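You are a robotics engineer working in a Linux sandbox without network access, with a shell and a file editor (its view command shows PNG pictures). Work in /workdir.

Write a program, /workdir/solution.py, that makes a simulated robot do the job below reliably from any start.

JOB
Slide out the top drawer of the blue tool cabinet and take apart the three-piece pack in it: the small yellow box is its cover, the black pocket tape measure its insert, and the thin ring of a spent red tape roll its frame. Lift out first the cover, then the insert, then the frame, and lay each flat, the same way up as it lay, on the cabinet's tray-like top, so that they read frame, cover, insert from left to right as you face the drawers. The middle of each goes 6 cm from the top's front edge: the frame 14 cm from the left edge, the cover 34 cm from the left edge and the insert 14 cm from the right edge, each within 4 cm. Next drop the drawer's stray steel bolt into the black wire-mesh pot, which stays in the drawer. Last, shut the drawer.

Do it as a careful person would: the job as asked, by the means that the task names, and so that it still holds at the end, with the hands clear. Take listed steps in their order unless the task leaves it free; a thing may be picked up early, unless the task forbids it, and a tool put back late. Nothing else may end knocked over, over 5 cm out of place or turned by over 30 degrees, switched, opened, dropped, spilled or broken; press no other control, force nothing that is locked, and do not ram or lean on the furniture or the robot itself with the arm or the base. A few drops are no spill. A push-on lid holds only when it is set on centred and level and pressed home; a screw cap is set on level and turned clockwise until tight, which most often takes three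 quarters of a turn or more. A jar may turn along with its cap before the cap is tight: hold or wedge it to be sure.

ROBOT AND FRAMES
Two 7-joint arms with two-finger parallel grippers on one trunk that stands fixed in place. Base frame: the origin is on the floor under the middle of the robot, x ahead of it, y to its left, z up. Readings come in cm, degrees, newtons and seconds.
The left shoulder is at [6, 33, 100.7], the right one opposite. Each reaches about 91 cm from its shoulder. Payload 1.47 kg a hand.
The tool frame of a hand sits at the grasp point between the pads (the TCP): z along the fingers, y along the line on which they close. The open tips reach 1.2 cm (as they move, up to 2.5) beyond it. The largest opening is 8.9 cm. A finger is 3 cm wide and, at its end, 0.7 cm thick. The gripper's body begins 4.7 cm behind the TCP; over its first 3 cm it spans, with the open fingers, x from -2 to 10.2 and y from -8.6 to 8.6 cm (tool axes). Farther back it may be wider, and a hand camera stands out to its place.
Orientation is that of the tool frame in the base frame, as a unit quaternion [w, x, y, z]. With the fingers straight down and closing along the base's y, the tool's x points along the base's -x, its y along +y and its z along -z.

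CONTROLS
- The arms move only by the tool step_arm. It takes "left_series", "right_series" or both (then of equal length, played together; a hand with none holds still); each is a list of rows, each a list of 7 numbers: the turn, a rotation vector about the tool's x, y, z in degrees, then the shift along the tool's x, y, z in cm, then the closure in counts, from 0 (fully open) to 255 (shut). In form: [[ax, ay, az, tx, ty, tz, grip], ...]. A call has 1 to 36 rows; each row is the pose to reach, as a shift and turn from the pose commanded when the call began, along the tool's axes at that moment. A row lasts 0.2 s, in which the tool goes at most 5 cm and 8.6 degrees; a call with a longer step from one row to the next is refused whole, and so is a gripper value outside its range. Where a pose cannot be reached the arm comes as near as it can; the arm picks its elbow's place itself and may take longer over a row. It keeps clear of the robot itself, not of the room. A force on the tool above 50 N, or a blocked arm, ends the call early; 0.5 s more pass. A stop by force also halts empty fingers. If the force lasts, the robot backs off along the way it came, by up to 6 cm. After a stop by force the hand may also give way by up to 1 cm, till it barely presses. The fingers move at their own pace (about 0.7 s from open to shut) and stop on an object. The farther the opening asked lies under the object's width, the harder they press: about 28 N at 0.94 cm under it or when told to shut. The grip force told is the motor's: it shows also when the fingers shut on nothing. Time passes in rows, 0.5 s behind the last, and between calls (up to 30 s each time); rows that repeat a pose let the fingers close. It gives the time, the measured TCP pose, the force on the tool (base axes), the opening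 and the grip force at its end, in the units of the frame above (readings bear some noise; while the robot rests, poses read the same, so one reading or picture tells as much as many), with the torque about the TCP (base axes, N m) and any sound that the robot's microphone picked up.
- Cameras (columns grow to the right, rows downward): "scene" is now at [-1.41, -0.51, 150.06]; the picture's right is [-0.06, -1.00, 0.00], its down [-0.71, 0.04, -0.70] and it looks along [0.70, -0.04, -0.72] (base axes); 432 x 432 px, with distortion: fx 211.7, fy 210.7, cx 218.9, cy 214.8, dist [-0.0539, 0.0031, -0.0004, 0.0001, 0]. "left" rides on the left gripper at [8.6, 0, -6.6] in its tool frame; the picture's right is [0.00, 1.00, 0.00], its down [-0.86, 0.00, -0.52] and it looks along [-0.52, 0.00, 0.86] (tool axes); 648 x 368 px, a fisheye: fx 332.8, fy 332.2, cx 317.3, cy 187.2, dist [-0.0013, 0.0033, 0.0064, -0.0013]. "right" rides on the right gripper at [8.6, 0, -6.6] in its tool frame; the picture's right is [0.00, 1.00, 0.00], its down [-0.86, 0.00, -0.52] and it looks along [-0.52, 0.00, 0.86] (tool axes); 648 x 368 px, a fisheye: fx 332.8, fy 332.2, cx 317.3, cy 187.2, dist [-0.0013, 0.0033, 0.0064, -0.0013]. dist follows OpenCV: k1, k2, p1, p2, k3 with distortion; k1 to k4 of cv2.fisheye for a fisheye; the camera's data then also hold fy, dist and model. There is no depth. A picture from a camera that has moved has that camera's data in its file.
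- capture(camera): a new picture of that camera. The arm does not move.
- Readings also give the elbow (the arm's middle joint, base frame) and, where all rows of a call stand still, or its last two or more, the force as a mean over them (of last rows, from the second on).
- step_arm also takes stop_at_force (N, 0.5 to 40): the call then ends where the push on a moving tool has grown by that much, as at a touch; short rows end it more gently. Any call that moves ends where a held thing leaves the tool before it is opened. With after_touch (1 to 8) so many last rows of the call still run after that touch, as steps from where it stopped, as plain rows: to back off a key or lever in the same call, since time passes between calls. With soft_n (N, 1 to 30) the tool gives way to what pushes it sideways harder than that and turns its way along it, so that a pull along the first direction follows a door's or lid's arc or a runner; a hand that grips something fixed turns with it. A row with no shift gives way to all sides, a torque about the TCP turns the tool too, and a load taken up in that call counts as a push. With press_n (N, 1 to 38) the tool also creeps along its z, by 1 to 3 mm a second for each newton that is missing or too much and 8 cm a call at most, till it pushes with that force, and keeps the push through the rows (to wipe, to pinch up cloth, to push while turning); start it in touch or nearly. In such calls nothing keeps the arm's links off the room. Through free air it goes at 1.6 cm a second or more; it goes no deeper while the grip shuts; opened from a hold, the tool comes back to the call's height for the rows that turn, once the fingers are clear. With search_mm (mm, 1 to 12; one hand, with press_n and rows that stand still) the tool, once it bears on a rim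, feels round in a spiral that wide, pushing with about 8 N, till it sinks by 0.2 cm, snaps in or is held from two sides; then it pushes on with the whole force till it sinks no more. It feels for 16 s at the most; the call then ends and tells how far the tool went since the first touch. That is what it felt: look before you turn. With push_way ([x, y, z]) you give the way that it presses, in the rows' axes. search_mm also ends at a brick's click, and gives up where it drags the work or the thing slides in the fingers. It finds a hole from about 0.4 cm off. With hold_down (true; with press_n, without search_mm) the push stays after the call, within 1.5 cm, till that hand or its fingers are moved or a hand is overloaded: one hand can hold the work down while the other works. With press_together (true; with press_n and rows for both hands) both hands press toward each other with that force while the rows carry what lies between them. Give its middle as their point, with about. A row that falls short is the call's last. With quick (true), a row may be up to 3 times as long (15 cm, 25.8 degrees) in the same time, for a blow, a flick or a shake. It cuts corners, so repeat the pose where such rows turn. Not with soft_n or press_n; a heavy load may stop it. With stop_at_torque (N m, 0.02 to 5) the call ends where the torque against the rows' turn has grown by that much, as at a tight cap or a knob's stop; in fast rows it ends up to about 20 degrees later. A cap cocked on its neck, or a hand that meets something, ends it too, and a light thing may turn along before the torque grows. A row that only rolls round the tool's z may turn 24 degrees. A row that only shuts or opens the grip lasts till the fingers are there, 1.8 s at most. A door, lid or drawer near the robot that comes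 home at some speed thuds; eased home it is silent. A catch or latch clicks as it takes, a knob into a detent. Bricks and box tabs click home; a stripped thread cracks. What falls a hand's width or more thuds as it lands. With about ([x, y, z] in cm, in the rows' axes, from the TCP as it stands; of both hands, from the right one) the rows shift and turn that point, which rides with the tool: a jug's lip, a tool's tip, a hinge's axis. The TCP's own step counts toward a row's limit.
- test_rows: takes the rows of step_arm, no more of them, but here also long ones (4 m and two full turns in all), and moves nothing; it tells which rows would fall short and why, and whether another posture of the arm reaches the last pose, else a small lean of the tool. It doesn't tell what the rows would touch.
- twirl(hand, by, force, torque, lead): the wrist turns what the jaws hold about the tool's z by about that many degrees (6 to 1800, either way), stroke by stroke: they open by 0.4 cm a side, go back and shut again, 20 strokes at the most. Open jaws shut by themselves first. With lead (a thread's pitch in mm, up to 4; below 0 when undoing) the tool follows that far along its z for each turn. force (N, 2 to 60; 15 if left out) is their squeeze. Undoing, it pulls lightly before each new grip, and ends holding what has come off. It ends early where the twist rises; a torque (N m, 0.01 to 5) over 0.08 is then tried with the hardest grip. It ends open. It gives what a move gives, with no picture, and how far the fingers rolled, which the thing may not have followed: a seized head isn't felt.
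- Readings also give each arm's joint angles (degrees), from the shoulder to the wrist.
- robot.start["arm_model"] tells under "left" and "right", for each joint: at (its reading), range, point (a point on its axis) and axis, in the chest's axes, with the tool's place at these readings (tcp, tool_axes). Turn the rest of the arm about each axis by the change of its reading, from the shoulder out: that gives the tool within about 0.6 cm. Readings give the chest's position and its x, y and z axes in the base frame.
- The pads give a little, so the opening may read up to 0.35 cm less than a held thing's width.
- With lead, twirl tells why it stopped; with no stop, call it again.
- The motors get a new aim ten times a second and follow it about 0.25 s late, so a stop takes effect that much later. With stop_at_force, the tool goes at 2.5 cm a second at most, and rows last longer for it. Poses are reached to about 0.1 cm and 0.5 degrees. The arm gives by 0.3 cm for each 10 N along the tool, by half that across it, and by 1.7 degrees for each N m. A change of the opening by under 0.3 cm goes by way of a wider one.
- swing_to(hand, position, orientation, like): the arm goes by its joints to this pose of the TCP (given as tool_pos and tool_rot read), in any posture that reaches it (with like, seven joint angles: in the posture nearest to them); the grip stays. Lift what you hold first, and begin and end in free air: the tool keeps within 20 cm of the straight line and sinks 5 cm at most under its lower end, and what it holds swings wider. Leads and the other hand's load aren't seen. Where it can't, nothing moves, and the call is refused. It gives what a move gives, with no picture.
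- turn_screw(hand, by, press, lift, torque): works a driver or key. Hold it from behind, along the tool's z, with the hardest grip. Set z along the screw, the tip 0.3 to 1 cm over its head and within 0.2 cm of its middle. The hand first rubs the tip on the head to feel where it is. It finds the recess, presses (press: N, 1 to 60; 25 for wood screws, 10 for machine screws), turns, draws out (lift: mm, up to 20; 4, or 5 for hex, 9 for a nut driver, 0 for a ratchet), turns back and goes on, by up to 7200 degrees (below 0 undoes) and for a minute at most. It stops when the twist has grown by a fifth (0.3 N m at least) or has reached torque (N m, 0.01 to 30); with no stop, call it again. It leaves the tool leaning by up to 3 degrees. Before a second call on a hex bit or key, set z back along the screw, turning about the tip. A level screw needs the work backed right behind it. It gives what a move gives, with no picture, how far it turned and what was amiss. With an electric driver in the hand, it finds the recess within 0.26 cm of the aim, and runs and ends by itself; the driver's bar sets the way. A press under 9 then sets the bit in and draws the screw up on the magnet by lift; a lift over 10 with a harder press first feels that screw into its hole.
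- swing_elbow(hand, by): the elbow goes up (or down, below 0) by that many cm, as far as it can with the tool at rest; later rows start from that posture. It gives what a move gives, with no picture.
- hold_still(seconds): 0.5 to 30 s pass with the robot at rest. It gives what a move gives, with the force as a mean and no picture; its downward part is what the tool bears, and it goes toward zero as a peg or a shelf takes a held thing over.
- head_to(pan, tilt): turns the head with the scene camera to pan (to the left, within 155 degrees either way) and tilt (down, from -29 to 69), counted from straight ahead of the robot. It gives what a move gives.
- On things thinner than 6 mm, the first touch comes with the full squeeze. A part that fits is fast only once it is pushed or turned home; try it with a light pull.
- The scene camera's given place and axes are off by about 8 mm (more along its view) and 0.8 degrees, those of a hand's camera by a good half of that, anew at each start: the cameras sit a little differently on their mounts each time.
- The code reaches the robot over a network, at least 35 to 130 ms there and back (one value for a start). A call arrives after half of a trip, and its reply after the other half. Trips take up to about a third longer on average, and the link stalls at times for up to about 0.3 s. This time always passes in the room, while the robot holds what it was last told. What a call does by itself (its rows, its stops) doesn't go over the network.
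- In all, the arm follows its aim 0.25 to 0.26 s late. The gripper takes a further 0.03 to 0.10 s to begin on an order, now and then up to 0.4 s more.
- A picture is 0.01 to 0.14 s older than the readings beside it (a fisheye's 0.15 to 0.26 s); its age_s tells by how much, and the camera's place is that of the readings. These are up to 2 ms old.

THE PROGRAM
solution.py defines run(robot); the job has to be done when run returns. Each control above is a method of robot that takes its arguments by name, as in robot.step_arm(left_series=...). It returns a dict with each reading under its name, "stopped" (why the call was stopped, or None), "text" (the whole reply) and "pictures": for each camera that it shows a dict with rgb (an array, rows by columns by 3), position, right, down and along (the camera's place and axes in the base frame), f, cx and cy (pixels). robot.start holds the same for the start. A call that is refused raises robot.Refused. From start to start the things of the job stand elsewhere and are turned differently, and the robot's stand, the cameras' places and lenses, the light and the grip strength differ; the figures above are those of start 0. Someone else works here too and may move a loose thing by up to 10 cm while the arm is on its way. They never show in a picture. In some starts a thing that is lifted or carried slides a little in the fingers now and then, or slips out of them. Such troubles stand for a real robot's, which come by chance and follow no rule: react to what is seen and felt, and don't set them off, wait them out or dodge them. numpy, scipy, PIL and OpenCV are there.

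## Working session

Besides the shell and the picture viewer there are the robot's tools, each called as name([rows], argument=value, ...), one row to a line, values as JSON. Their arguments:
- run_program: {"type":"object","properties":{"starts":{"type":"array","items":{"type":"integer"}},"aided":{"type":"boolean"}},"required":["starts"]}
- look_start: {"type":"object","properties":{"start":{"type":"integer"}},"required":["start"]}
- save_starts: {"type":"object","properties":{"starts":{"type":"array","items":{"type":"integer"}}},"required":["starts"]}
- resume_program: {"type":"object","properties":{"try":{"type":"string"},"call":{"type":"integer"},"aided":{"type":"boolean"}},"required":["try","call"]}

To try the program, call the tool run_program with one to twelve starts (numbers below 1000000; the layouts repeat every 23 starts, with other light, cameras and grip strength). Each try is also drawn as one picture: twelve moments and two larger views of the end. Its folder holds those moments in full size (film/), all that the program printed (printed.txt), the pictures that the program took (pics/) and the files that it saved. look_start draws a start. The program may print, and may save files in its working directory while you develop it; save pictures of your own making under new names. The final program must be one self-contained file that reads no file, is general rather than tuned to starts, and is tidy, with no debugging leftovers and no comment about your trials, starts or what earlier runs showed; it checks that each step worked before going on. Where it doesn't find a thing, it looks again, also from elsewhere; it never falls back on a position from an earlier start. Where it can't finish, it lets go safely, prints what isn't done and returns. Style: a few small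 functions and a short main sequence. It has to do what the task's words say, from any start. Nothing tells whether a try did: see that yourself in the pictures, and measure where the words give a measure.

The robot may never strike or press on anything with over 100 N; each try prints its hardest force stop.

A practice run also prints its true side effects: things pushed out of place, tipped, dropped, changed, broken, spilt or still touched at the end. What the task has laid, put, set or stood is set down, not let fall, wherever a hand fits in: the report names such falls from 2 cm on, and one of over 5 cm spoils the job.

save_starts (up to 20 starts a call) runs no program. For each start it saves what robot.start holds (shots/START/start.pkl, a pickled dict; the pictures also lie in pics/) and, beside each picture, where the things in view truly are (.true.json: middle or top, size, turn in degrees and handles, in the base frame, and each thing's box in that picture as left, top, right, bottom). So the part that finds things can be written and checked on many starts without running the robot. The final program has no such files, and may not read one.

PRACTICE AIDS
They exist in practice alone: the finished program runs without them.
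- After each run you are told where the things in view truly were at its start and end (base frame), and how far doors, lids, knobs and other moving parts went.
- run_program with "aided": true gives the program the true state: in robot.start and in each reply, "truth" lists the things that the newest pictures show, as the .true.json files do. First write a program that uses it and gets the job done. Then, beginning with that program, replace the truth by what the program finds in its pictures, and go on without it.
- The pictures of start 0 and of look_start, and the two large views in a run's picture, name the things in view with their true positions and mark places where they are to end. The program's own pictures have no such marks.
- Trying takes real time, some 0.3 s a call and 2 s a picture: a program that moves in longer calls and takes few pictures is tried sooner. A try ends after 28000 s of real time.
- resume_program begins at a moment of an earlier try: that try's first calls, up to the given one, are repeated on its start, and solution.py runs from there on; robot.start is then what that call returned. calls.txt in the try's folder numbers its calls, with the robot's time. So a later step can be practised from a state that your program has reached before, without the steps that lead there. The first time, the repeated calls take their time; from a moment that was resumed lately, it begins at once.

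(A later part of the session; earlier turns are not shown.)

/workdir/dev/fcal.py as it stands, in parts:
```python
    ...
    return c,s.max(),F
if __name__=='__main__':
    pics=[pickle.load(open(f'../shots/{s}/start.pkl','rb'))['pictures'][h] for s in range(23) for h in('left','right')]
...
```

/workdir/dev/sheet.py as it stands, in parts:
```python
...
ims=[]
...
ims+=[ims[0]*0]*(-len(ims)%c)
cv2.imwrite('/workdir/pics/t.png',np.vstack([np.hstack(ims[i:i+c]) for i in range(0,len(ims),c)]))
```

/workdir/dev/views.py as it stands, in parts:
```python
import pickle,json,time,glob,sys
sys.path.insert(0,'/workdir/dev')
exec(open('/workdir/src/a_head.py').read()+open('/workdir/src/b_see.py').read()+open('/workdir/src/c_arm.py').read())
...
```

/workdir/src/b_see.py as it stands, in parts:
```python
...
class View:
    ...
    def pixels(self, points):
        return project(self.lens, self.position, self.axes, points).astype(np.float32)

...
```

```bash
cd /workdir; for s in 25 30 38 28; do echo == $s; grep -n -B9 -A1 "left the tool\|not hold" runs/017_start$s/log.txt | grep -v "see \(cover\|marker\|frame\|pot\)" | cut -c1-230 | head -24; done
```

```text
== 25
120-98 t209.9 move right [-12.6 -21.4 103.5  24.3  -9.9  -7.8] err [ 0.04 -0.09  0.07  0.01  0.22 -0.05] F [0.1, -0.3, 0.2] gap 8.88 J [23  8  1 95 -8 87 -1]  
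121-99 t212.4 move right [-12.2 -21.9 103.5  40.8 -20.    0. ] err [-0.03 -0.02 -0.05 -0.07 -0.16  0.09] F [0.2, -0.3, 0.3] gap 8.88 J [ 21  18   2  82  -7 100 -19]  
122-100 t215.2 move right [-12.2 -21.9  92.4  40.8 -20.    0. ] err [ 0.02  0.03 -0.07 -0.07 -0.16  0.09] F [0.3, 0.0, 1.0] gap 4.42 J [ 20  20   2  97  -7  83 -17]  
123-101 t218.8 move right [-13.5 -23.1  87.5  40.8 -20.    0. ] err [ 0.04 -0.08  0.14  0.3   0.21 -0.23] F [0.1, -0.5, 0.1] gap 4.42 J [ 20  19   2 106  -8  74 -17] 4 
124-102 t222.4 move right [-14.2 -23.7  84.9  40.8 -20.    0. ] err [ 0.    0.02 -0.07  0.12 -0.08 -0.03] F [0.3, 0.1, -0.8] gap 4.42 J [ 19  20   2 109  -8  70 -16] 4 
125-103 t224.1 grip right 0.0 err  F [1.0, 0.9, 9.4] gap 1.04 J [ 19  20   2 108  -8  70 -16]  
126-104 t226.9 move right [-12.2 -21.9  92.4  40.8 -20.    0. ] err [-0.16 -0.2  -0.5  -0.33 -0.37  0.13] F [0.0, 0.3, -0.5] gap 0.93 J [ 20  20   2  97  -7  82 -17]  
127-105 t229.3 move right [-12.3 -22.1 103.5  40.5 -20.4   0.1] err [-0.02 -0.05 -0.2   0.    0.    0.  ] F [-0.3, -0.1, -0.6] gap 0.93 J [ 20  18   3  82  -7 100 -18]  
128-  SOUND heard thud
129:107 t233.1 move right [-10.   -0.6 105.5  -0.   28.    0. ] err [-0.73 -2.71 -0.12  5.64 -6.39  0.45] F [-0.5, 0.4, 0.7] gap 0.0 J [ 32   6   8 102 -15  54  41]  stopped in row 16 (right hand): the held thing left the tool; th
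130:PRINT Setback: the right hand did not get through: stopped in row 16 (right hand): the held thing left the tool; the commanded pose is now the measured one
131-109 t235.3 move right [-22.6   0.  112.   -0.   28.    0. ] err [ 0.03 -0.12  0.14 -0.39  0.13 -0.28] F [0.4, -0.5, 0.2] gap 8.91 J [ 38  -7  17 107 -23  65  62]  
== 30
127-99 VIEW 14 D 37.98 D37.5 cov[7.6,0.1,96.0,164.9,0.0] top[-0.1,-0.2,-0.1] ins[5.9,-20.0,96.0,179.9,0.0] fra[7.3,20.2,96.0,-176.1,0.0] bol[-32.6,-22.4,81.9,-71.1,0.0] pot[-12.1,-25.4,81.9,20.9,0.0]
128-   see bolt [-32.63 -22.35  81.9  111.4 ] 0.86 err [-0.08  0.06  0.    2.54]
129-   plan cost 79.0 room 0.33 open 7.1 [-32.19 -22.16  85.09 156.4   20.     8.  ] 4.4 s
130-102 t228.0 move right [-28.3 -24.8 103.5 111.4  19.9  16.1] err [-0.03  0.02  0.06 -0.02  0.16 -0.03] F [-0.1, -1.1, 0.4] gap 8.89 J [ 87 -26 -70 112  -5  94 -91]  
131-103 t231.4 move right [-29.3 -22.2 103.5 156.4  20.    8. ] err [-0.06 -0.03  0.04  0.09  0.06 -0.01] F [0.4, -0.4, 0.2] gap 8.89 J [ 101  -31  -70  111  -16   99 -120]  
132-104 t234.2 move right [-29.3 -22.2  92.5 156.4  20.    8. ] err [ 0.02  0.01 -0.01  0.09  0.06 -0.01] F [-0.1, 0.4, -0.8] gap 7.08 J [ 105  -31  -81  124  -20   82 -121]  
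133-105 t237.8 move right [-31.2 -22.2  87.7 156.4  20.    8. ] err [ 0.04  0.02 -0.02  0.09  0.06 -0.01] F [0.6, -0.7, -0.2] gap 7.08 J [ 105  -32  -84  132  -22   74 -120] 4 
134-106 t241.4 move right [-32.2 -22.2  85.1 156.4  20.    8. ] err [ 0.01 -0.03  0.01  0.09  0.06 -0.01] F [0.0, -0.4, -0.1] gap 7.08 J [ 106  -32  -87  136  -24   69 -120] 4 
135-107 t243.2 grip right 0.0 err  F [0.1, -0.4, 8.6] gap 0.97 J [ 106  -32  -87  135  -24   70 -120]  
136:108 t244.6 move right [-29.3 -22.2  92.5 156.4  20.    8. ] err [-2.28  0.05 -5.77  0.   -0.03 -0.13] F [-0.5, -0.2, 0.2] gap 0.02 J [ 105  -32  -85  134  -23   72 -120]  stopped in row 5 (right hand): the held thing left the 
137:PRINT Setback: the right hand did not get through: stopped in row 5 (right hand): the held thing left the tool; the commanded pose is now the measured one
138-109 t247.6 move right [-31.5 -22.2 103.5 156.4  20.    7.9] err [-0.05  0.07 -0.12  0.09  0.1   0.12] F [0.8, -0.6, -1.2] gap 0.02 J [  95  -34  -64  115  -16   98 -118]  
== 38
119-  short right hand would fall short: row 6, 7, 8, 9, 10, 11, 12 (row 6: joint 2, 7 at its end (1 is at the shoulder); short by 0.2 cm and 33.0 degrees; another posture of the arm reaches the last pose)
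120-   plan cost 68.0 room 0.33 open 3.0 [-32.08 -12.24  85.25 114.2   40.    16.  ] 5.5 s
121-97 t227.8 move right [-28.  -15.8  91.1 114.2  40.   16. ] err [ 0.04  0.04 -0.04 -0.43  0.04  0.16] F [-0.2, 0.0, -0.2] gap 2.94 J [  74   24  -67  116   50   93 -132]  
122-98 t231.4 move right [-30.7 -13.5  87.3 114.2  40.   16. ] err [-0.03  0.   -0.07  0.11  0.15  0.14] F [-0.2, -0.2, -0.1] gap 2.94 J [  77   24  -64  123   53   86 -133] 4 
123-99 t234.9 move right [-32.1 -12.2  85.2 114.2  40.   16. ] err [ 0.07 -0.09  0.14  0.35 -0.07 -0.54] F [1.6, -1.4, 0.7] gap 2.94 J [  80   24  -64  126   55   83 -134] 4 
124-100 t236.5 grip right 0.0 err  F [0.3, 0.5, 0.7] gap 1.01 J [  80   24  -64  126   56   83 -134]  
125-101 t239.2 move right [-28.  -15.8  91.1 114.2  40.   16. ] err [ 0.16 -0.02  0.04  0.08 -0.06  0.01] F [-0.1, -0.5, -0.3] gap 1.01 J [  73   23  -66  116   49   93 -132]  
126-102 t241.9 move right [-27.9 -15.9 103.5 114.3  39.9  16. ] err [ 0.06 -0.03  0.   -0.    0.    0.  ] F [-0.7, -0.1, 0.4] gap 0.95 J [  80   11  -73  106   41  102 -118]  
127-  SOUND heard thud
128:104 t243.8 move right [-19.2 -16.3 105.5  -0.   28.    0. ] err [ -7.95   0.11  -1.96 105.56  11.05  15.42] F [1.2, -0.4, 0.6] gap 0.0 J [  90   -3  -77  112   34   89 -104]  stopped in row 7 (right hand): the held thing left 
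129:PRINT Setback: the right hand did not get through: stopped in row 7 (right hand): the held thing left the tool; the commanded pose is now the measured one
130-106 t250.6 move right [-22.9   0.  112.   -0.   28.    0. ] err [-0.18  0.22 -0.1   0.49 -0.09  0.03] F [0.1, 0.3, -0.6] gap 8.89 J [ 45   0   7 100 -24  64  59]  
== 28
67-55 t124.0 move right [-15.5   0.  103.5   0.    0.    0. ] err [0.04 0.08 0.   0.05 0.23 0.34] F [-0.2, 0.0, -0.4] gap 8.73 J [  7 -32 -12 135  -6  77  43]  
68-56 t126.7 move right [-15.5   0.   93.5   0.    0.    0. ] err [ 0.01 -0.13  0.   -0.05 -0.12 -0.3 ] F [-0.7, -0.9, 0.3] gap 8.73 J [  7 -29 -14 148  -8  60  44]  
69-57 VIEW 6 D 29.98 D29.8 top[0.1,-0.1,-0.3] ins[-15.6,0.0,81.9,179.7,0.0] fra[-15.5,-0.0,81.9,179.7,0.0] bol[-4.7,-3.7,81.9,157.7,0.0] pot[-8.4,-18.9,81.9,-167.3,0.0] mar[-15.5,20.0,81.9,179.7,0.0]
70-   see insert [-15.58  -0.    81.9  180.  ] 0.67 err [-0.03 -0.04  0.    0.28]
71-   plan cost 0.0 room 2.34 open 5.2 [  6.   -20.    99.57   0.     0.     0.  ] 0.1 s
72-59 t128.7 move right [-15.6  -0.   93.5  -0.    0.    0. ] err [ 0.04  0.08  0.02 -0.05 -0.12 -0.3 ] F [0.0, -0.2, 0.5] gap 5.24 J [  7 -28 -14 148  -8  60  44]  
73-60 t132.5 move right [-15.6  -0.   88.3  -0.    0.    0. ] err [ 0.01  0.02 -0.01 -0.05  0.27  0.24] F [0.0, 0.3, -0.4] gap 5.24 J [  7 -24 -15 154  -8  49  43] 4 
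74-61 t136.1 move right [-15.6  -0.   85.5  -0.    0.    0. ] err [ 0.01 -0.09 -0.05  0.05 -0.3   0.12] F [1.2, 0.2, 0.0] gap 5.24 J [  7 -20 -16 156  -8  43  42] 4 
75-62 t138.2 grip right 0.0 err  F [-0.7, -0.2, 0.1] gap 4.61 J [  7 -20 -16 156  -8  43  42]  
76:63 t140.9 move right [-15.6  -0.   93.5  -0.    0.    0. ] err [-0.03  0.12 -0.15  0.05  0.11  0.04] F [-0.3, -0.4, -0.3] gap 0.0 J [  8 -29 -15 149  -8  59  44]  stopped in row 11 (right hand): the held thing left the tool; th
77:PRINT Setback: the right hand did not get through: stopped in row 11 (right hand): the held thing left the tool; the commanded pose is now the measured one
78-64 t143.4 move right [-15.6   0.1 103.5   0.1   0.1   0. ] err [-0.02 -0.12  0.02 -0.    0.    0.  ] F [0.3, 0.0, 0.0] gap 0.0 J [  8 -33 -12 135  -7  77  44]  
--
87-69 t150.3 move right [-15.4  -0.2 103.5  -2.8   0.    0. ] err [ 0.07 -0.06 -0.1  -0.13 -0.01 -0.26] F [-0.6, 0.2, -0.8] gap 8.86 J [  7 -32 -12 134  -7  77  46]  
88-70 t153.0 move right [-15.4  -0.2  93.5  -2.8   0.    0. ] err [-0.13 -0.02 -0.13 -0.13 -0.2   0.16] F [-0.3, 0.1, 0.2] gap 8.86 J [  6 -29 -13 149  -7  59  45]  
89-71 VIEW 8 D 29.98 D29.8 top[0.1,-0.1,-0.3] ins[-15.7,-0.1,81.9,174.7,21.0] fra[-15.7,-0.1,81.9,178.7,0.0] bol[-4.7,-3.7,81.9,157.7,0.0] pot[-8.4,-18.9,81.9,-167.3,0.0] mar[-15.5,20.0,81.9,179.7,0.0]
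90-   see insert [-16.03  -0.1   81.9  175.8 ] 0.55 err [-0.34 -0.    0.    1.08]
91-   plan cost 0.4 room 2.34 open 5.2 [  6.   -20.    99.57   0.     0.     0.  ] 0.1 s
92-73 t155.0 move right [-16.   -0.1  93.5  -4.2   0.    0. ] err [ 0.13 -0.02  0.07 -0.01 -0.2   0.16] F [0.3, -0.1, 0.1] gap 5.19 J [  7 -30 -14 149  -8  60  48]  
93-74 t158.7 move right [-16.   -0.1  88.3  -4.2   0.    0. ] err [-0.05 -0.05 -0.04 -0.01  0.35 -0.22] F [-0.7, 0.1, 0.8] gap 5.19 J [  6 -25 -14 155  -8  49  48] 4 
94-75 t162.4 move right [-16.   -0.1  85.5  -4.2   0.    0. ] err [ 0.01  0.05  0.08 -0.01 -0.3   0.11] F [0.5, -1.0, -0.1] gap 5.19 J [  7 -21 -15 157  -7  43  47] 4 
95-76 t164.1 grip right 0.0 err  F [0.5, 0.6, 0.9] gap 4.58 J [  7 -21 -15 157  -7  43  47]  
96:77 t166.4 move right [-16.   -0.1  93.5  -4.2   0.    0. ] err [ 0.07 -0.04 -0.86 -0.01  0.09 -0.21] F [-0.2, 0.2, -0.7] gap 0.01 J [  6 -29 -13 150  -8  58  47]  stopped in row 9 (right hand): the held thing left the tool; the
97:PRINT Setback: the right hand did not get through: stopped in row 9 (right hand): the held thing left the tool; the commanded pose is now the measured one
```

```bash
cd /workdir; for s in 24 27 36 42; do echo == $s; grep -n -A9 "open 3\.[0-9]" runs/017_start$s/log.txt | grep -v "see \(cover\|marker\|frame\|pot\|insert\)" | cut -c1-200 | tail -22 | head -14; done; ls runs/017_start25 | head -30; cat runs/017_start25/printed.txt
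```

```text
== 24
120-  short right hand would fall short: row 6, 7, 8, 9, 10, 11, 12 (row 6: joint 2, 7 at its end (1 is at the shoulder); short by 0.1 cm and 26.0 degrees; another posture of the arm reaches the last 
121:   plan cost 10.0 room 1.62 open 3.0 [-29.35 -15.61  84.86 114.2   20.     0.  ] 0.1 s
122-101 t211.2 move right [-28.5 -16.3 103.5 114.3  10.2   0.1] err [-0.03 -0.    0.1  -0.1  -0.01  0.01] F [0.8, -0.6, 0.0] gap 8.87 J [ 56 -15 -26 121   4  72 -84]  
123-102 t212.8 move right [-28.2 -18.1 103.5 114.2  20.    0. ] err [-0.03  0.02 -0.06 -0.11 -0.29 -0.08] F [-0.2, -0.8, 0.5] gap 8.87 J [ 55 -17 -31 123  12  72 -93]  
124-103 t215.5 move right [-28.2 -18.1  92.4 114.2  20.    0. ] err [ 0.03  0.01  0.03 -0.    0.13 -0.1 ] F [0.3, 0.2, 0.0] gap 2.97 J [  55  -10  -34  135   18   55 -103]  
125-104 t219.2 move right [-29.  -16.5  87.5 114.2  20.    0. ] err [-0.04  0.03 -0.07  0.14  0.06 -0.03] F [-0.8, -0.4, -0.1] gap 2.97 J [  56   -4  -33  139   24   48 -107] 4 
126-105 t222.5 move right [-29.4 -15.6  84.9 114.2  20.    0. ] err [ 0.01 -0.03  0.04  0.14  0.06 -0.03] F [0.4, 1.0, 0.0] gap 2.97 J [  57    0  -32  140   29   44 -111] 4 
127-106 t224.1 grip right 0.0 err  F [0.0, -0.8, -0.4] gap 0.95 J [  57    0  -32  140   29   44 -111]  
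128-107 t226.8 move right [-28.2 -18.1  92.4 114.2  20.    0. ] err [-0.03  0.02  0.    0.14  0.06 -0.03] F [-0.4, 0.5, 0.3] gap 0.95 J [  53  -10  -32  135   18   56 -103]  
129-108 t229.2 move right [-28.3 -18.1 103.5 114.3  20.1  -0. ] err [ 0.08  0.02 -0.03 -0.29 -0.22  0.18] F [0.1, -0.2, -0.8] gap 0.95 J [ 55 -17 -32 122  12  72 -93]  
130-110 t235.4 move right [-13.5 -14.8 105.5  -0.   28.    0. ] err [-0.05 -0.04 -0.04 -0.11 -0.23  0.22] F [0.2, -0.1, 0.0] gap 0.95 J [ 32  -4  -3 116 -19  45  40]  
--
135:   plan cost 66.5 room 2.0 open 3.0 [-10.1  -12.94  97.88 105.   -45.     0.  ] 0.3 s
136-114 t241.6 move right [-11.8 -13.9 104.5  52.4  -8.6   0.1] err [ 0.01  0.04  0.05 -0.05 -0.1  -0.19] F [-0.5, -0.6, -1.3] gap 0.95 J [ 31  28  -6  66  -1  94 -27]  
== 27
91-72 VIEW 9 D 38.17 D37.5 cov[7.2,-0.0,96.0,-179.4,0.0] top[-0.2,0.0,0.6] ins[5.9,-19.9,96.0,179.6,0.0] fra[-23.6,-0.2,81.9,-179.4,0.0] bol[-4.0,-14.6,81.9,81.6,0.0] pot[-5.2,-26.0,81.9,89.6,0.0] mar
93:   plan cost 15.0 room 1.56 open 3.5 [ 6.75 15.95 99.3   0.   15.    0.  ] 0.9 s
94-74 t164.2 move left [-23.7  -4.4  93.2   0.   15.    0. ] err [-0.07 -0.05  0.15  0.21  0.06  0.05] F [-0.4, 0.0, 1.0] gap 3.52 J [ 43   2  -1 124 -15  44  52]  
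95-75 t167.9 move left [-23.7  -4.4  88.    0.   15.    0. ] err [ 0.17  0.08  0.09 -0.38  0.06  0.12] F [0.3, 0.0, -0.5] gap 3.52 J [ 43   7  -1 127 -17  36  54] 4 
96-76 t171.5 move left [-23.7  -4.4  85.2   0.   15.    0. ] err [ 0.01 -0.06 -0.09  0.19 -0.05  0.16] F [-0.4, 0.1, -0.7] gap 3.52 J [ 43  10  -1 128 -19  31  57] 4 
97-77 t173.7 grip left 0.0 err  F [-1.0, 0.9, -0.5] gap 0.63 J [ 43  10  -1 128 -19  31  57]  
98-78 t176.7 move left [-23.7  -4.4  93.2   0.   15.    0. ] err [-0.05  0.1   0.11 -0.37  0.06  0.01] F [0.3, 0.5, -0.6] gap 0.63 J [ 42   2   0 124 -15  44  51]  
99-79 t179.1 move left [-23.7  -4.3 103.5  -0.4  15.1   0. ] err [ 0.   -0.12  0.01  0.16  0.   -0.37] F [-0.4, 0.4, 0.0] gap 0.63 J [ 42  -3   1 113 -11  59  47]  
100-80 t184.1 move left [  6.8  16.  103.5   0.   15.    0. ] err [-0.1   0.14 -0.07  0.09  0.17  0.06] F [0.4, 0.2, -1.2] gap 0.63 J [ 17  39 -12  56   6  70   7]  
101-81 t188.4 move left [ 6.8 16.  98.3  0.  15.   0. ] err [-0.02  0.06  0.94  0.21 -0.3   0.05] F [-0.2, -0.2, -0.1] gap 0.63 J [ 18  39 -12  63   6  64   7] 3 stopped in row 19 (left hand): TOUCH
102-82 t190.4 grip left 3.5 err  F [0.8, -0.5, 0.0] gap 3.46 J [ 18  39 -12  63   6  64   7]  
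--
135:   plan cost 48.7 room 2.0 open 3.0 [ -7.21 -26.53  97.47  15.    45.     0.  ] 0.2 s
136-111 t253.0 move right [ -7.2 -26.5 103.5  15.   45.    0. ] err [-0.02 -0.   -0.13 -0.25  0.01 -0.04] F [1.3, 0.5, -0.7] gap 0.99 J [ 25  -6 -13 134   4   7  -6]  
== 36
149-112 VIEW 18 D 37.89 D37.5 cov[7.6,0.1,96.0,164.9,0.0] top[-0.0,-0.3,-0.1] ins[5.9,-20.0,96.0,179.9,0.0] fra[7.1,20.2,96.0,-173.1,0.0] bol[-32.2,-18.2,81.9,7.9,0.0] pot[-3.4,-9.7,81.9,-16.1,0.0] ma
150-   see bolt [-33.44 -18.3   81.9    8.6 ] 0.76 err [-1.2  -0.08  0.    0.74]
151:   plan cost 20.5 room 0.92 open 3.0 [-32.41 -18.14  84.86   8.6  -20.     0.  ] 0.3 s
152-116 t315.7 move right [-29.7 -17.7  92.4   8.6 -20.    0. ] err [ 0.01  0.1   0.02  0.23 -0.23 -0.03] F [-0.1, -0.2, -0.1] gap 2.93 J [ 27  -1  -5 124   5  77  12]  
153-117 t319.4 move right [-31.5 -18.   87.5   8.6 -20.    0. ] err [-0.12  0.11 -0.09 -0.26 -0.22 -0.12] F [0.2, 0.9, -0.9] gap 2.93 J [ 27   0  -4 132   5  68  12] 4 
154-118 t322.8 move right [-32.4 -18.1  84.9   8.6 -20.    0. ] err [ 0.06 -0.   -0.01 -0.26  0.23 -0.15] F [0.7, -0.4, -0.2] gap 2.93 J [ 27   1  -4 136   6  63  12] 4 
155-119 t324.4 grip right 0.0 err  F [1.3, -0.7, 5.4] gap 0.96 J [ 27   0  -4 135   5  63  11]  
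156-120 t327.1 move right [-29.7 -17.7  92.4   8.6 -20.    0. ] err [-0.11 -0.09 -0.15 -0.26 -0.22 -0.12] F [-0.7, -0.4, 0.1] gap 0.96 J [ 26  -1  -4 124   5  77  12]  
157-121 t329.5 move right [-29.8 -17.8 103.5   8.3 -20.2  -0.1] err [ 0.12 -0.15  0.06  0.04 -0.1   0.25] F [0.0, -0.4, -0.1] gap 0.96 J [ 26  -5  -4 110   4  95  13]  
158-123 t333.2 move right [-10.   -9.6 105.5  -0.   28.    0. ] err [-0.12  0.09 -0.04 -0.05  0.24  0.09] F [0.0, 0.1, -0.2] gap 0.96 J [ 27   1   1 111 -18  44  38]  
159-124 VIEW 19 D 37.89 D37.5 cov[7.6,0.1,96.0,164.9,0.0] top[-0.0,-0.3,-0.1] ins[5.9,-20.0,96.0,179.9,0.0] fra[7.1,20.2,96.0,-173.1,0.0] bol[-8.5,-9.6,101.0,-1.1,48.0] pot[-3.4,-9.7,81.9,-16.1,0.0] m
--
164:   plan cost 56.0 room 2.0 open 3.0 [ -5.27 -10.09  98.08  15.    60.     0.  ] 0.2 s
165-127 t337.7 move right [ -5.3 -10.1 103.5  15.   60.    0. ] err [ 0.01 -0.08  0.   -0.18 -0.18  0.28] F [-0.1, 0.6, -0.3] gap 0.96 J [  21    6   -6  114 -115    0  116]  
== 42
126-101 VIEW 14 D 35.14 D34.5 top[-0.3,0.0,0.3] bol[-12.0,2.6,81.9,-146.7,0.0] pot[-2.5,-8.1,81.9,-147.7,0.0] mar[-20.8,19.9,81.9,-179.7,0.0]
127-   see bolt [-12.14   2.35  81.9   34.2 ] 0.7 err [-0.15 -0.3   0.    0.92]
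128:   plan cost 0.0 room 2.59 open 3.0 [-12.14   2.35  84.5   34.2    0.     0.  ] 0.1 s
129-103 t213.9 move right [-12.1   2.4  92.5  34.2   0.    0. ] err [-0.03 -0.04  0.02  0.17  0.01 -0.11] F [0.1, -0.3, -1.2] gap 3.04 J [ 18 -11 -30 134  -7  55   3]  
130-104 t217.5 move right [-12.1   2.4  87.3  34.2   0.    0. ] err [-0.09  0.03  0.03  0.3   0.08  0.35] F [0.0, 0.1, 1.2] gap 3.04 J [ 18  -5 -31 139  -4  46   0] 4 
131-105 t221.1 move right [-12.1   2.3  84.5  34.2   0.    0. ] err [-0.01  0.03 -0.01 -0.17 -0.33 -0.15] F [-0.2, 0.6, -0.3] gap 3.04 J [ 18  -1 -31 140  -1  41  -1] 4 
132-106 t222.8 grip right 0.0 err  F [0.0, 0.3, -0.3] gap 0.94 J [ 18  -1 -31 140  -1  41  -1]  
133-107 t225.8 move right [-12.1   2.4  92.5  34.2   0.    0. ] err [-0.01 -0.04 -0.03 -0.17  0.19  0.36] F [0.0, 0.1, -0.9] gap 0.94 J [ 22 -11 -34 134  -7  55   4]  
134-108 t228.1 move right [-12.2   2.3 103.5  34.    0.2   0.4] err [-0.04  0.01  0.14  0.   -0.11 -0.01] F [-0.7, 0.0, -0.4] gap 0.94 J [ 21 -17 -30 120  -8  74   6]  
135-110 t231.9 move right [-10.   -8.3 105.5   0.   28.    0. ] err [ 0.02  0.05 -0.03  0.17  0.3  -0.54] F [0.2, 1.0, -0.1] gap 0.94 J [ -1 -42 -18 145 -32  53  43]  
136-111 VIEW 15 D 35.14 D34.5 cov[7.0,-0.0,96.0,179.3,0.0] top[-0.3,0.0,0.3] ins[5.8,-20.0,96.0,-179.7,0.0] fra[7.2,19.9,96.0,161.3,0.0] bol[-9.0,-8.2,102.0,179.3,29.0] pot[-2.5,-8.1,81.9,-147.7,0.0] 
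--
141:   plan cost 85.1 room 1.52 open 3.0 [-4.3 -8.2 97.5 -0.  60.   0. ] 0.8 s
142-115 t236.7 move right [ -4.3  -8.2 103.5  -0.   60.    0. ] err [-0.01 -0.01 -0.07 -0.73 -0.2   0.99] F [-0.5, 0.4, 0.4] gap 0.94 J [-33 -33  -2 154 -96   9 100]  
calls.txt
film
film.png
log.txt
pics
printed.txt
solution.py
v01.pkl
v02.pkl
v03.pkl
v04.pkl
v05.pkl
v06.pkl
v07.pkl
v08.pkl
v09.pkl
v10.pkl
v11.pkl
v12.pkl
v13.pkl
v14.pkl
v15.pkl
v16.pkl
v17.pkl
v18.pkl
Setback: the right hand did not get through: stopped in row 16 (right hand): the held thing left the tool; the commanded pose is now the measured one
The job is done.
```

```bash
cd /workdir; for s in 28 42; do echo == $s; grep -n -B7 -A1 "met something" runs/017_start$s/log.txt | cut -c1-250 | head -24; done; echo; head -32 runs/017_start28/log.txt | cut -c1-200
```

```text
== 28
108-84 t178.5 move right [-15.6  -0.1  93.5  -2.8   0.    0. ] err [ 0.03  0.    0.03 -0.02  0.01  0.26] F [-0.3, 0.2, -0.2] gap 8.89 J [  5 -29 -13 149  -7  60  45]  
109-85 VIEW 10 D 29.98 D29.8 top[0.1,-0.1,-0.3] ins[-16.0,-0.1,81.9,175.7,22.0] fra[-15.8,-0.1,81.9,178.7,0.0] bol[-4.7,-3.7,81.9,157.7,0.0] pot[-8.4,-18.9,81.9,-167.3,0.0] mar[-15.5,20.0,81.9,179.7,0.0]
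110-   see insert [-16.33  -0.    81.9  177.2 ] 0.54 err [-0.35  0.09  0.    1.48]
111-   plan cost 0.3 room 2.34 open 5.2 [  6.   -20.    99.57   0.     0.     0.  ] 0.0 s
112-87 t180.5 move right [-16.3  -0.   93.5  -2.8   0.    0. ] err [-0.06  0.05 -0.12 -0.13  0.14 -0.31] F [0.9, -0.6, 0.5] gap 5.21 J [  5 -30 -12 150  -7  60  46]  
113-88 t184.2 move right [-16.3  -0.   88.3  -2.8   0.    0. ] err [-0.   -0.06  0.05 -0.02 -0.26  0.01] F [0.4, 0.3, -0.1] gap 5.21 J [  5 -25 -13 155  -7  50  46] 4 
114-89 t187.1 move right [-16.3  -0.   85.5  -2.8   0.    0. ] err [ 0.02  0.01  0.63 -0.02 -0.2   0.16] F [-0.2, -1.4, 0.2] gap 5.21 J [  5 -22 -13 157  -7  45  45] 4 stopped in row 11 (right hand): TOUCH
115:PRINT Setback: the fingers met something on the way to the insert
116-90 t189.9 move right [-16.3  -0.   93.5  -2.8   0.    0. ] err [-0.04  0.02  0.09 -0.02  0.14 -0.31] F [-0.3, 0.0, 0.6] gap 5.21 J [  5 -30 -11 150  -6  60  46]  
== 42
57-47 t107.0 move right [-20.2  -0.3  93.5  -1.4   0.    0. ] err [0.1  0.09 0.15 0.01 0.01 0.26] F [-0.3, -0.4, 0.1] gap 8.77 J [  5 -28 -14 148  -7  59  43]  
58-48 VIEW 6 D 35.14 D34.5 top[-0.3,0.0,0.3] ins[-20.6,-0.2,81.9,179.3,0.0] fra[-20.6,-0.1,81.9,-179.7,0.0] bol[-12.0,2.6,81.9,-146.7,0.0] pot[-2.5,-8.1,81.9,-147.7,0.0] mar[-20.8,19.9,81.9,-179.7,0.0]
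59-   see insert [-20.39  -0.35  81.9  177.2 ] 0.66 err [ 0.21 -0.13  0.   -2.08]
60-   plan cost 0.3 room 2.34 open 5.2 [  6.   -20.    99.57  -0.     0.     0.  ] 0.0 s
61-50 t108.7 move right [-20.4  -0.3  93.5  -2.8   0.    0. ] err [ 0.01  0.02 -0.06  0.07  0.09 -0.21] F [0.2, 0.5, 0.3] gap 5.16 J [  5 -28 -13 148  -7  59  45]  
62-51 t112.3 move right [-20.4  -0.3  88.3  -2.8   0.    0. ] err [-0.14  0.06 -0.03  0.18 -0.09  0.21] F [0.3, -0.2, 0.2] gap 5.16 J [  5 -23 -14 154  -7  49  44] 4 
63-52 t115.2 move right [-20.4  -0.3  85.5  -2.8   0.    0. ] err [ 0.05 -0.02  0.61  0.07 -0.09  0.21] F [-0.6, -0.5, 1.0] gap 5.16 J [  5 -20 -15 155  -7  44  44] 4 stopped in row 12 (right hand): TOUCH
64:PRINT Setback: the fingers met something on the way to the insert
65-53 t118.0 move right [-20.4  -0.3  93.5  -2.8   0.    0. ] err [-0.09  0.08 -0.12 -0.44  0.09 -0.21] F [0.7, 0.0, 0.6] gap 5.16 J [  4 -28 -12 148  -7  59  45]  

1 t4.8 swing right [ 28. -44. 128.  -0.  20.   0.] err [ 0.01 -0.03 -0.01  0.24 -0.08 -0.04] F [-0.1, -1.2, -0.6] gap 8.91 J [-47 -43   2 104  16 104 -39]  
2 t7.6 swing left [ 28.  44. 128.  -0.  20.   0.] err [ 0.03  0.   -0.03  0.12 -0.08 -0.02] F [-0.6, 0.1, -0.2] gap 8.89 J [-47 -43   2 104  16 104 -39]  
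   see top [ 64.75 -62.75  96.   -45.  ] 0.39 err 
4 t11.2 swing right [-22.   0. 120.  -0.  50.   0.] err [-0.   -0.    0.04  0.39  0.11 -0.3 ] F [-0.2, 0.5, 0.2] gap 8.91 J [ 33 -53   8 135 -43  90  80]  
5 t12.7 move right [-22.   0. 120.  -0.  50.   0.] err [ 0.02 -0.02 -0.09 -0.41 -0.    0.3 ] F [-0.4, -0.4, -0.8] gap 8.91 J [ 33 -53   8 135 -43  90  80]  
6 VIEW 1 D 0.0 D0.0 top[1.6,-1.4,0.0]
   see top [24.5  -1.2  96.    0.28] 0.56 err 
7 t15.7 swing right [-13.3  19.  104.6  90.    0.  -90. ] err [ 0.02  0.06 -0.05  0.05 -0.11 -0.04] F [0.2, -0.2, 0.6] gap 8.91 J [ 36  -2   4 140 -94  86  48]  
8 t19.0 move right [ -9.3  19.   91.6  90.    0.  -90. ] err [-0.09  0.    0.06  0.13 -0.03 -0.07] F [-0.3, 0.4, -0.5] gap 5.79 J [  33   19    1  137 -101   86   66]  
9 t23.1 move right [ -3.3  19.   91.6  90.    0.  -90. ] err [ 0.04 -0.03  0.05  0.13 -0.03 -0.07] F [0.3, -0.7, 0.5] gap 5.79 J [  28   21   -3  133 -108   80   66] 8 
10 t25.2 grip right 0.0 err  F [0.0, 0.3, 2.0] gap 2.35 J [  28   22   -3  133 -108   81   66]  
11 t30.6 move right [-23.3  19.   91.6  89.8  -0.  -90.4] err [ 0.22  0.08  0.01 -0.26 -0.02 -0.26] F [5.3, -0.3, -0.6] gap 2.35 J [ 44  20  12 136 -82  99  67]  
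12 t32.7 grip right 5.8 err  F [-1.1, -0.4, -1.2] gap 5.85 J [ 44  20  12 136 -82  99  67]  
13 t34.6 move right [-27.   19.1  91.6  89.5  -0.  -90.7] err [-0.19  0.08  0.2  -0.04 -0.07  0.47] F [0.5, -0.3, 0.6] gap 5.85 J [ 48  21  15 134 -77 102  67]  
14 t37.2 move right [-27.2  19.1 109.8  89.5  -0.1 -90.2] err [ 0.14 -0.21  0.03  0.    0.    0.  ] F [-0.5, 1.3, -0.2] gap 5.85 J [ 47  -5  16 134 -77 103  40]  
REFUSED swing_to it found no way there; nothing moved
15 t37.2 swing right [-15.  19. 108.   0.   0.   0.] err [-12.09  -0.08   1.85  89.47  -0.09 -90.22] F [-0.5, 1.3, -0.2] gap 5.85 J [ 47  -5  16 134 -77 103  40]  
PRINT Setback: it found no way there; nothing moved
16 t38.6 swing right [-33.   19.  104.6  90.    0.  -90. ] err [-0.02  0.02 -0.05  0.08 -0.07  0.03] F [0.2, -0.2, 0.2] gap 5.85 J [ 38   5  35 131 -72 111  50]  
17 t41.8 move right [-29.   19.   91.6  90.    0.  -90. ] err [ 0.    0.    0.1   0.05 -0.11 -0.04] F [1.0, 0.3, -0.5] gap 5.85 J [ 37  24  29 133 -77 108  68]  
18 t45.9 move right [-23.   19.   91.6  90.    0.  -90. ] err [-0.06 -0.07  0.02  0.05 -0.11 -0.04] F [0.5, 0.4, -0.2] gap 5.85 J [ 32  21  25 137 -84 102  67] 8 
19 t47.8 grip right 0.0 err  F [-0.7, 0.9, -1.5] gap 2.38 J [ 32  21  25 137 -84 102  67]  
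20 t49.4 move right [-23.3  18.9  91.6  90.1  -0.  -90.3] err [ 0.2   0.   -0.01 -0.15  0.03 -0.36] F [4.2, -0.1, -0.2] gap 2.38 J [ 32  21  25 137 -84 103  68]  
21 t51.6 grip right 5.8 err  F [0.0, -0.3, 0.2] gap 5.85 J [ 32  22  25 137 -84 103  68]  
22 t53.5 move right [-27.1  18.9  91.6  89.9   0.  -90.7] err [-0.23  0.02  0.08  0.03 -0.14  0.5 ] F [0.3, -0.3, -0.3] gap 5.85 J [ 36  23  28 134 -79 106  68]  
23 t56.1 move right [-27.3  19.  109.7  90.   -0.1 -90.2] err [ 0.03 -0.07 -0.02 -0.07  0.35  0.21] F [-0.2, 0.5, 0.4] gap 5.85 J [ 34  -6  29 135 -76 102  41]  
24 t58.5 swing right [-15.  19. 108.   0.   0.   0.] err [-0.04 -0.    0.01  0.16  0.19 -0.17] F [0.8, -0.4, -0.1] gap 5.85 J [ 10  -3   1 102   0  81  56]  
25 t60.6 move right [-14.8   8.  103.5   0.    0.    0. ] err [-0.02  0.07 -0.11 -0.05 -0.04  0.11] F [0.1, -0.3, -0.6] gap 0.0 J [  6 -20  -4 126  -1  74  47]  
26 t62.8 move right [-14.8   8.   97.3   0.    0.    0. ] err [-0.09 -0.05  0.13 -0.05 -0.04  0.11] F [0.4, 0.0, 0.2] gap 0.0 J [  6 -18  -4 134  -1  64  47]  
27 t65.6 move right [-14.8   8.   94.3   0.    0.    0. ] err [ 0.05 -0.05 -0.08 -0.05 -0.04  0.11] F [-0.1, 0.6, 0.7] gap 0.0 J [  5 -16  -4 138  -1  58  47] 6 
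28 t72.1 move right [-26.7   8.   94.3   0.    0.    0. ] err [ 0.19  0.03  0.02 -0.2   0.21  0.09] F [1.7, -5.2, 0.8] gap 0.0 J [ 11 -31   5 150   3  62  59] 12 
29 t73.6 move right [-25.5   8.   94.8  -0.2   0.2   0.1] err [-0.12 -0.04  0.04  0.15 -0.26  0.02] F [0.3, -0.1, 0.5] gap 0.0 J [ 10 -31   4 148   3  62  58]  
```

```bash
cd /workdir; for s in 24 25 27 28 30 36 42; do echo == $s; grep -n -B2 "see top" runs/017_start$s/log.txt | grep -A1 VIEW | tail -n +3 | cut -c1-250 | sed 's/cov\[[^]]*\]//; s/ins\[[^]]*\]//; s/fra\[[^]]*\]//; s/mar\[[^]]*\]//; s/top\[[^]]*\]//' | head -9; done
```

```text
== 24
--
145-122 VIEW 14 D 38.64 D37.5     bol[-10.2,-14.8,81.4,-8.7,119.0] pot[-9.6,-15.0,81.9,166.3,0.0] 
146:   see top [ -9.94 -14.9   82.2  167.2 ] 0.83 err 
== 25
--
166-135 VIEW 16 D 37.59 D37.5     bol[-1.0,0.1,81.6,-13.6,60.0] pot[-1.7,0.2,81.9,151.4,0.0] 
167:   see top [ -0.94   0.25  82.2  171.4 ] 0.78 err 
== 27
--
142-117 VIEW 14 D 38.17 D37.5     bol[-5.0,-24.9,81.8,56.6,60.0] pot[-5.2,-25.4,81.9,92.6,0.0]
143:   see top [ -4.77 -24.9   82.2   52.8 ] 0.82 err 
== 28
--
231-179 VIEW 22 D 29.98 D29.8     bol[-8.4,-21.4,82.1,-0.3,94.0] pot[-8.0,-19.1,81.9,-167.3,0.0]
232:   see top None 0.22 err 
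--
234-182 VIEW 23 D 29.98 D29.8     bol[-8.4,-21.4,82.1,-0.3,94.0] pot[-8.0,-19.1,81.9,-167.3,0.0] 
235:   see top [ -9.53 -21.55  82.2  120.  ] 0.35 err 
== 30
--
177-142 VIEW 19 D 37.98 D37.5     bol[-12.3,-26.5,82.1,-35.1,85.0] pot[-13.4,-25.6,81.9,21.9,0.0]
178:   see top [-11.63 -26.55  82.2  150.  ] 0.69 err 
== 36
--
171-133 VIEW 20 D 37.89 D37.5     bol[-4.1,-9.2,82.1,172.9,94.0] pot[-4.1,-9.4,81.9,-17.1,0.0] 
172:   see top None 0.24 err 
--
174-136 VIEW 21 D 37.89 D37.5     bol[-4.1,-9.2,82.1,172.9,94.0] pot[-4.1,-9.4,81.9,-17.1,0.0] 
175:   see top [-2.09 -9.05 82.2   0.  ] 0.45 err 
== 42
--
148-121 VIEW 16 D 35.14 D34.5     bol[-1.4,-8.5,81.4,60.3,119.0] pot[-2.4,-8.5,81.9,-148.7,0.0] 
149:   see top [-1.04 -8.8  82.2  58.6 ] 0.81 err 
```

```bash
cd /workdir; cat dev/sheet.py; cat dev/base.py | head -50; cat > dev/crop.py <<'E'
import sys,pickle,glob,numpy as np,cv2
sys.path.insert(0,'/workdir/dev')
ns={}
for f in 'a_head b_see c_arm'.split(): exec(open(f'/workdir/src/{f}.py').read(),ns)
def load(p):
    d=pickle.load(open(p,'rb')); return d,ns['View'](d['pic'],d['origin'],d['heading'],d['err'])
if __name__=='__main__':
    name=sys.argv[1]; ims=[]
    for a in sys.argv[2:]:
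        for p in sorted(glob.glob(f'/workdir/runs/{a}.pkl')):
            d,v=load(p); t=d['truth'].get(name); 
            if t is None: continue
            c=v.pixels(t[:3]+[0,0,3]); im=cv2.getRectSubPix(np.ascontiguousarray(d['pic']['rgb']),(180,180),tuple(map(float,c)))
            im=cv2.resize(im,None,fx=2,fy=2,interpolation=cv2.INTER_CUBIC); cv2.putText(im,p.split('runs/')[1][:-4],(3,14),0,.5,(255,255,0)); ims.append(im)
    while len(ims)%4: ims.append(np.zeros_like(ims[0]))
    cv2.imwrite('/workdir/pics/t.png',np.vstack([np.hstack(ims[i:i+4]) for i in range(0,len(ims),4)])[:,:,::-1])
E
python dev/crop.py pot '017_start28/v2[123]' '017_start36/v19' '017_start36/v2[01]' 017_start30/v19 017_start25/v1[56] 017_start42/v1[56] 017_start27/v14
```

```text
import sys,pickle,glob,cv2,numpy as np
fs=[f for a in sys.argv[1:] for f in sorted(glob.glob('/workdir/runs/'+a+'.pkl'))]
ims=[]
for f in fs:
    im=pickle.load(open(f,'rb'))['pic']['rgb'][...,::-1].copy(); cv2.putText(im,f[14:-4],(4,16),0,.5,(0,255,255)); ims.append(im)
c=2 if len(ims)<=6 else 3
ims+=[ims[0]*0]*(-len(ims)%c)
cv2.imwrite('/workdir/pics/t.png',np.vstack([np.hstack(ims[i:i+c]) for i in range(0,len(ims),c)]))
import numpy as np, cv2, pickle, json
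from scipy.spatial.transform import Rotation as Rot
np.set_printoptions(precision=2, suppress=True, linewidth=200)
def q2R(q): return Rot.from_quat([q[1],q[2],q[3],q[0]]).as_matrix()
def R2q(R):
    q=Rot.from_matrix(R).as_quat(); return [float(q[3]),float(q[0]),float(q[1]),float(q[2])]
DOWN=np.diag([-1.,1,-1])
def Rz(d): return Rot.from_euler('z',d,degrees=True).as_matrix()
def Ry(d): return Rot.from_euler('y',d,degrees=True).as_matrix()
def Rx(d): return Rot.from_euler('x',d,degrees=True).as_matrix()
class Bot:
    def __init__(s,robot):
        s.r=robot; s.last=robot.start; s.grip={'left':0,'right':0}; s.n=0; s.cmd={h:s.meas(h) for h in s.grip}
    def pose(s,h): return s.cmd[h]
    def meas(s,h): return np.array(s.last[h+'_tool_pos']), q2R(s.last[h+'_tool_rot'])
    def rows(s,h,p,R,grip,step=4.5,turn=8):
        p0,R0=s.pose(h)
        d=R0.T@(np.array(p,float)-p0); w=Rot.from_matrix(R0.T@R).as_rotvec(degrees=True)
        n=int(max(1,np.ceil(np.linalg.norm(d)/step),np.ceil(np.linalg.norm(w)/turn)))
        return [[*map(float,w*k/n),*map(float,d*k/n),grip] for k in range(1,n+1)]
    def move(s,h,p,R=None,grip=None,step=4.5,hold=0,**kw):
        if R is None: R=s.pose(h)[1]
        if grip is not None: s.grip[h]=grip
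        rows=s.rows(h,p,R,s.grip[h],step)
        rows+= [rows[-1]]*hold
        s.last=s.r.step_arm(**{h+'_series':rows[:36]},**kw)
        L=s.last
        s.cmd[h]=s.meas(h) if L['stopped'] or 'soft_n' in kw or np.linalg.norm(s.meas(h)[0]-p)>1 else (np.array(p,float),R)
        print('move',h,np.array(p),'err',L[h+'_tool_pos']-np.array(p),'F',L[h+'_ft_force'],'T',L[h+'_wrist_torque'],'gap',L[h+'_finger_gap'],L[h+'_gripper_force'],'J',L[h+'_joint angles'],L['stopped'],L.get('sound',''))
        return L
    def snap(s,cam,name):
        r=s.r.capture(camera=cam)
        pic=r['pictures'][cam]
        pickle.dump({'pic':pic,'truth':r.get('truth'),'r':{k:v for k,v in r.items() if k!='pictures'}},open(name+'.pkl','wb'))
        return pic
def H(a,pitch=0,s=1):
    z=Rz(a)@Ry(pitch)@[1,0,0]; x=Rz(a)@np.array([0,-s,0.]); return np.c_[x,np.cross(z,x),z]
def swing(b,h,p,R,like=None):
    kw={} if like is None else {'like':[float(x) for x in like]}
    b.last=L=b.r.swing_to(hand=h,position=[float(x) for x in p],orientation=R2q(R),**kw)
    b.cmd[h]=b.meas(h)
    print('swing',h,L[h+'_tool_pos'],L[h+'_joint angles'],L['stopped'])
```

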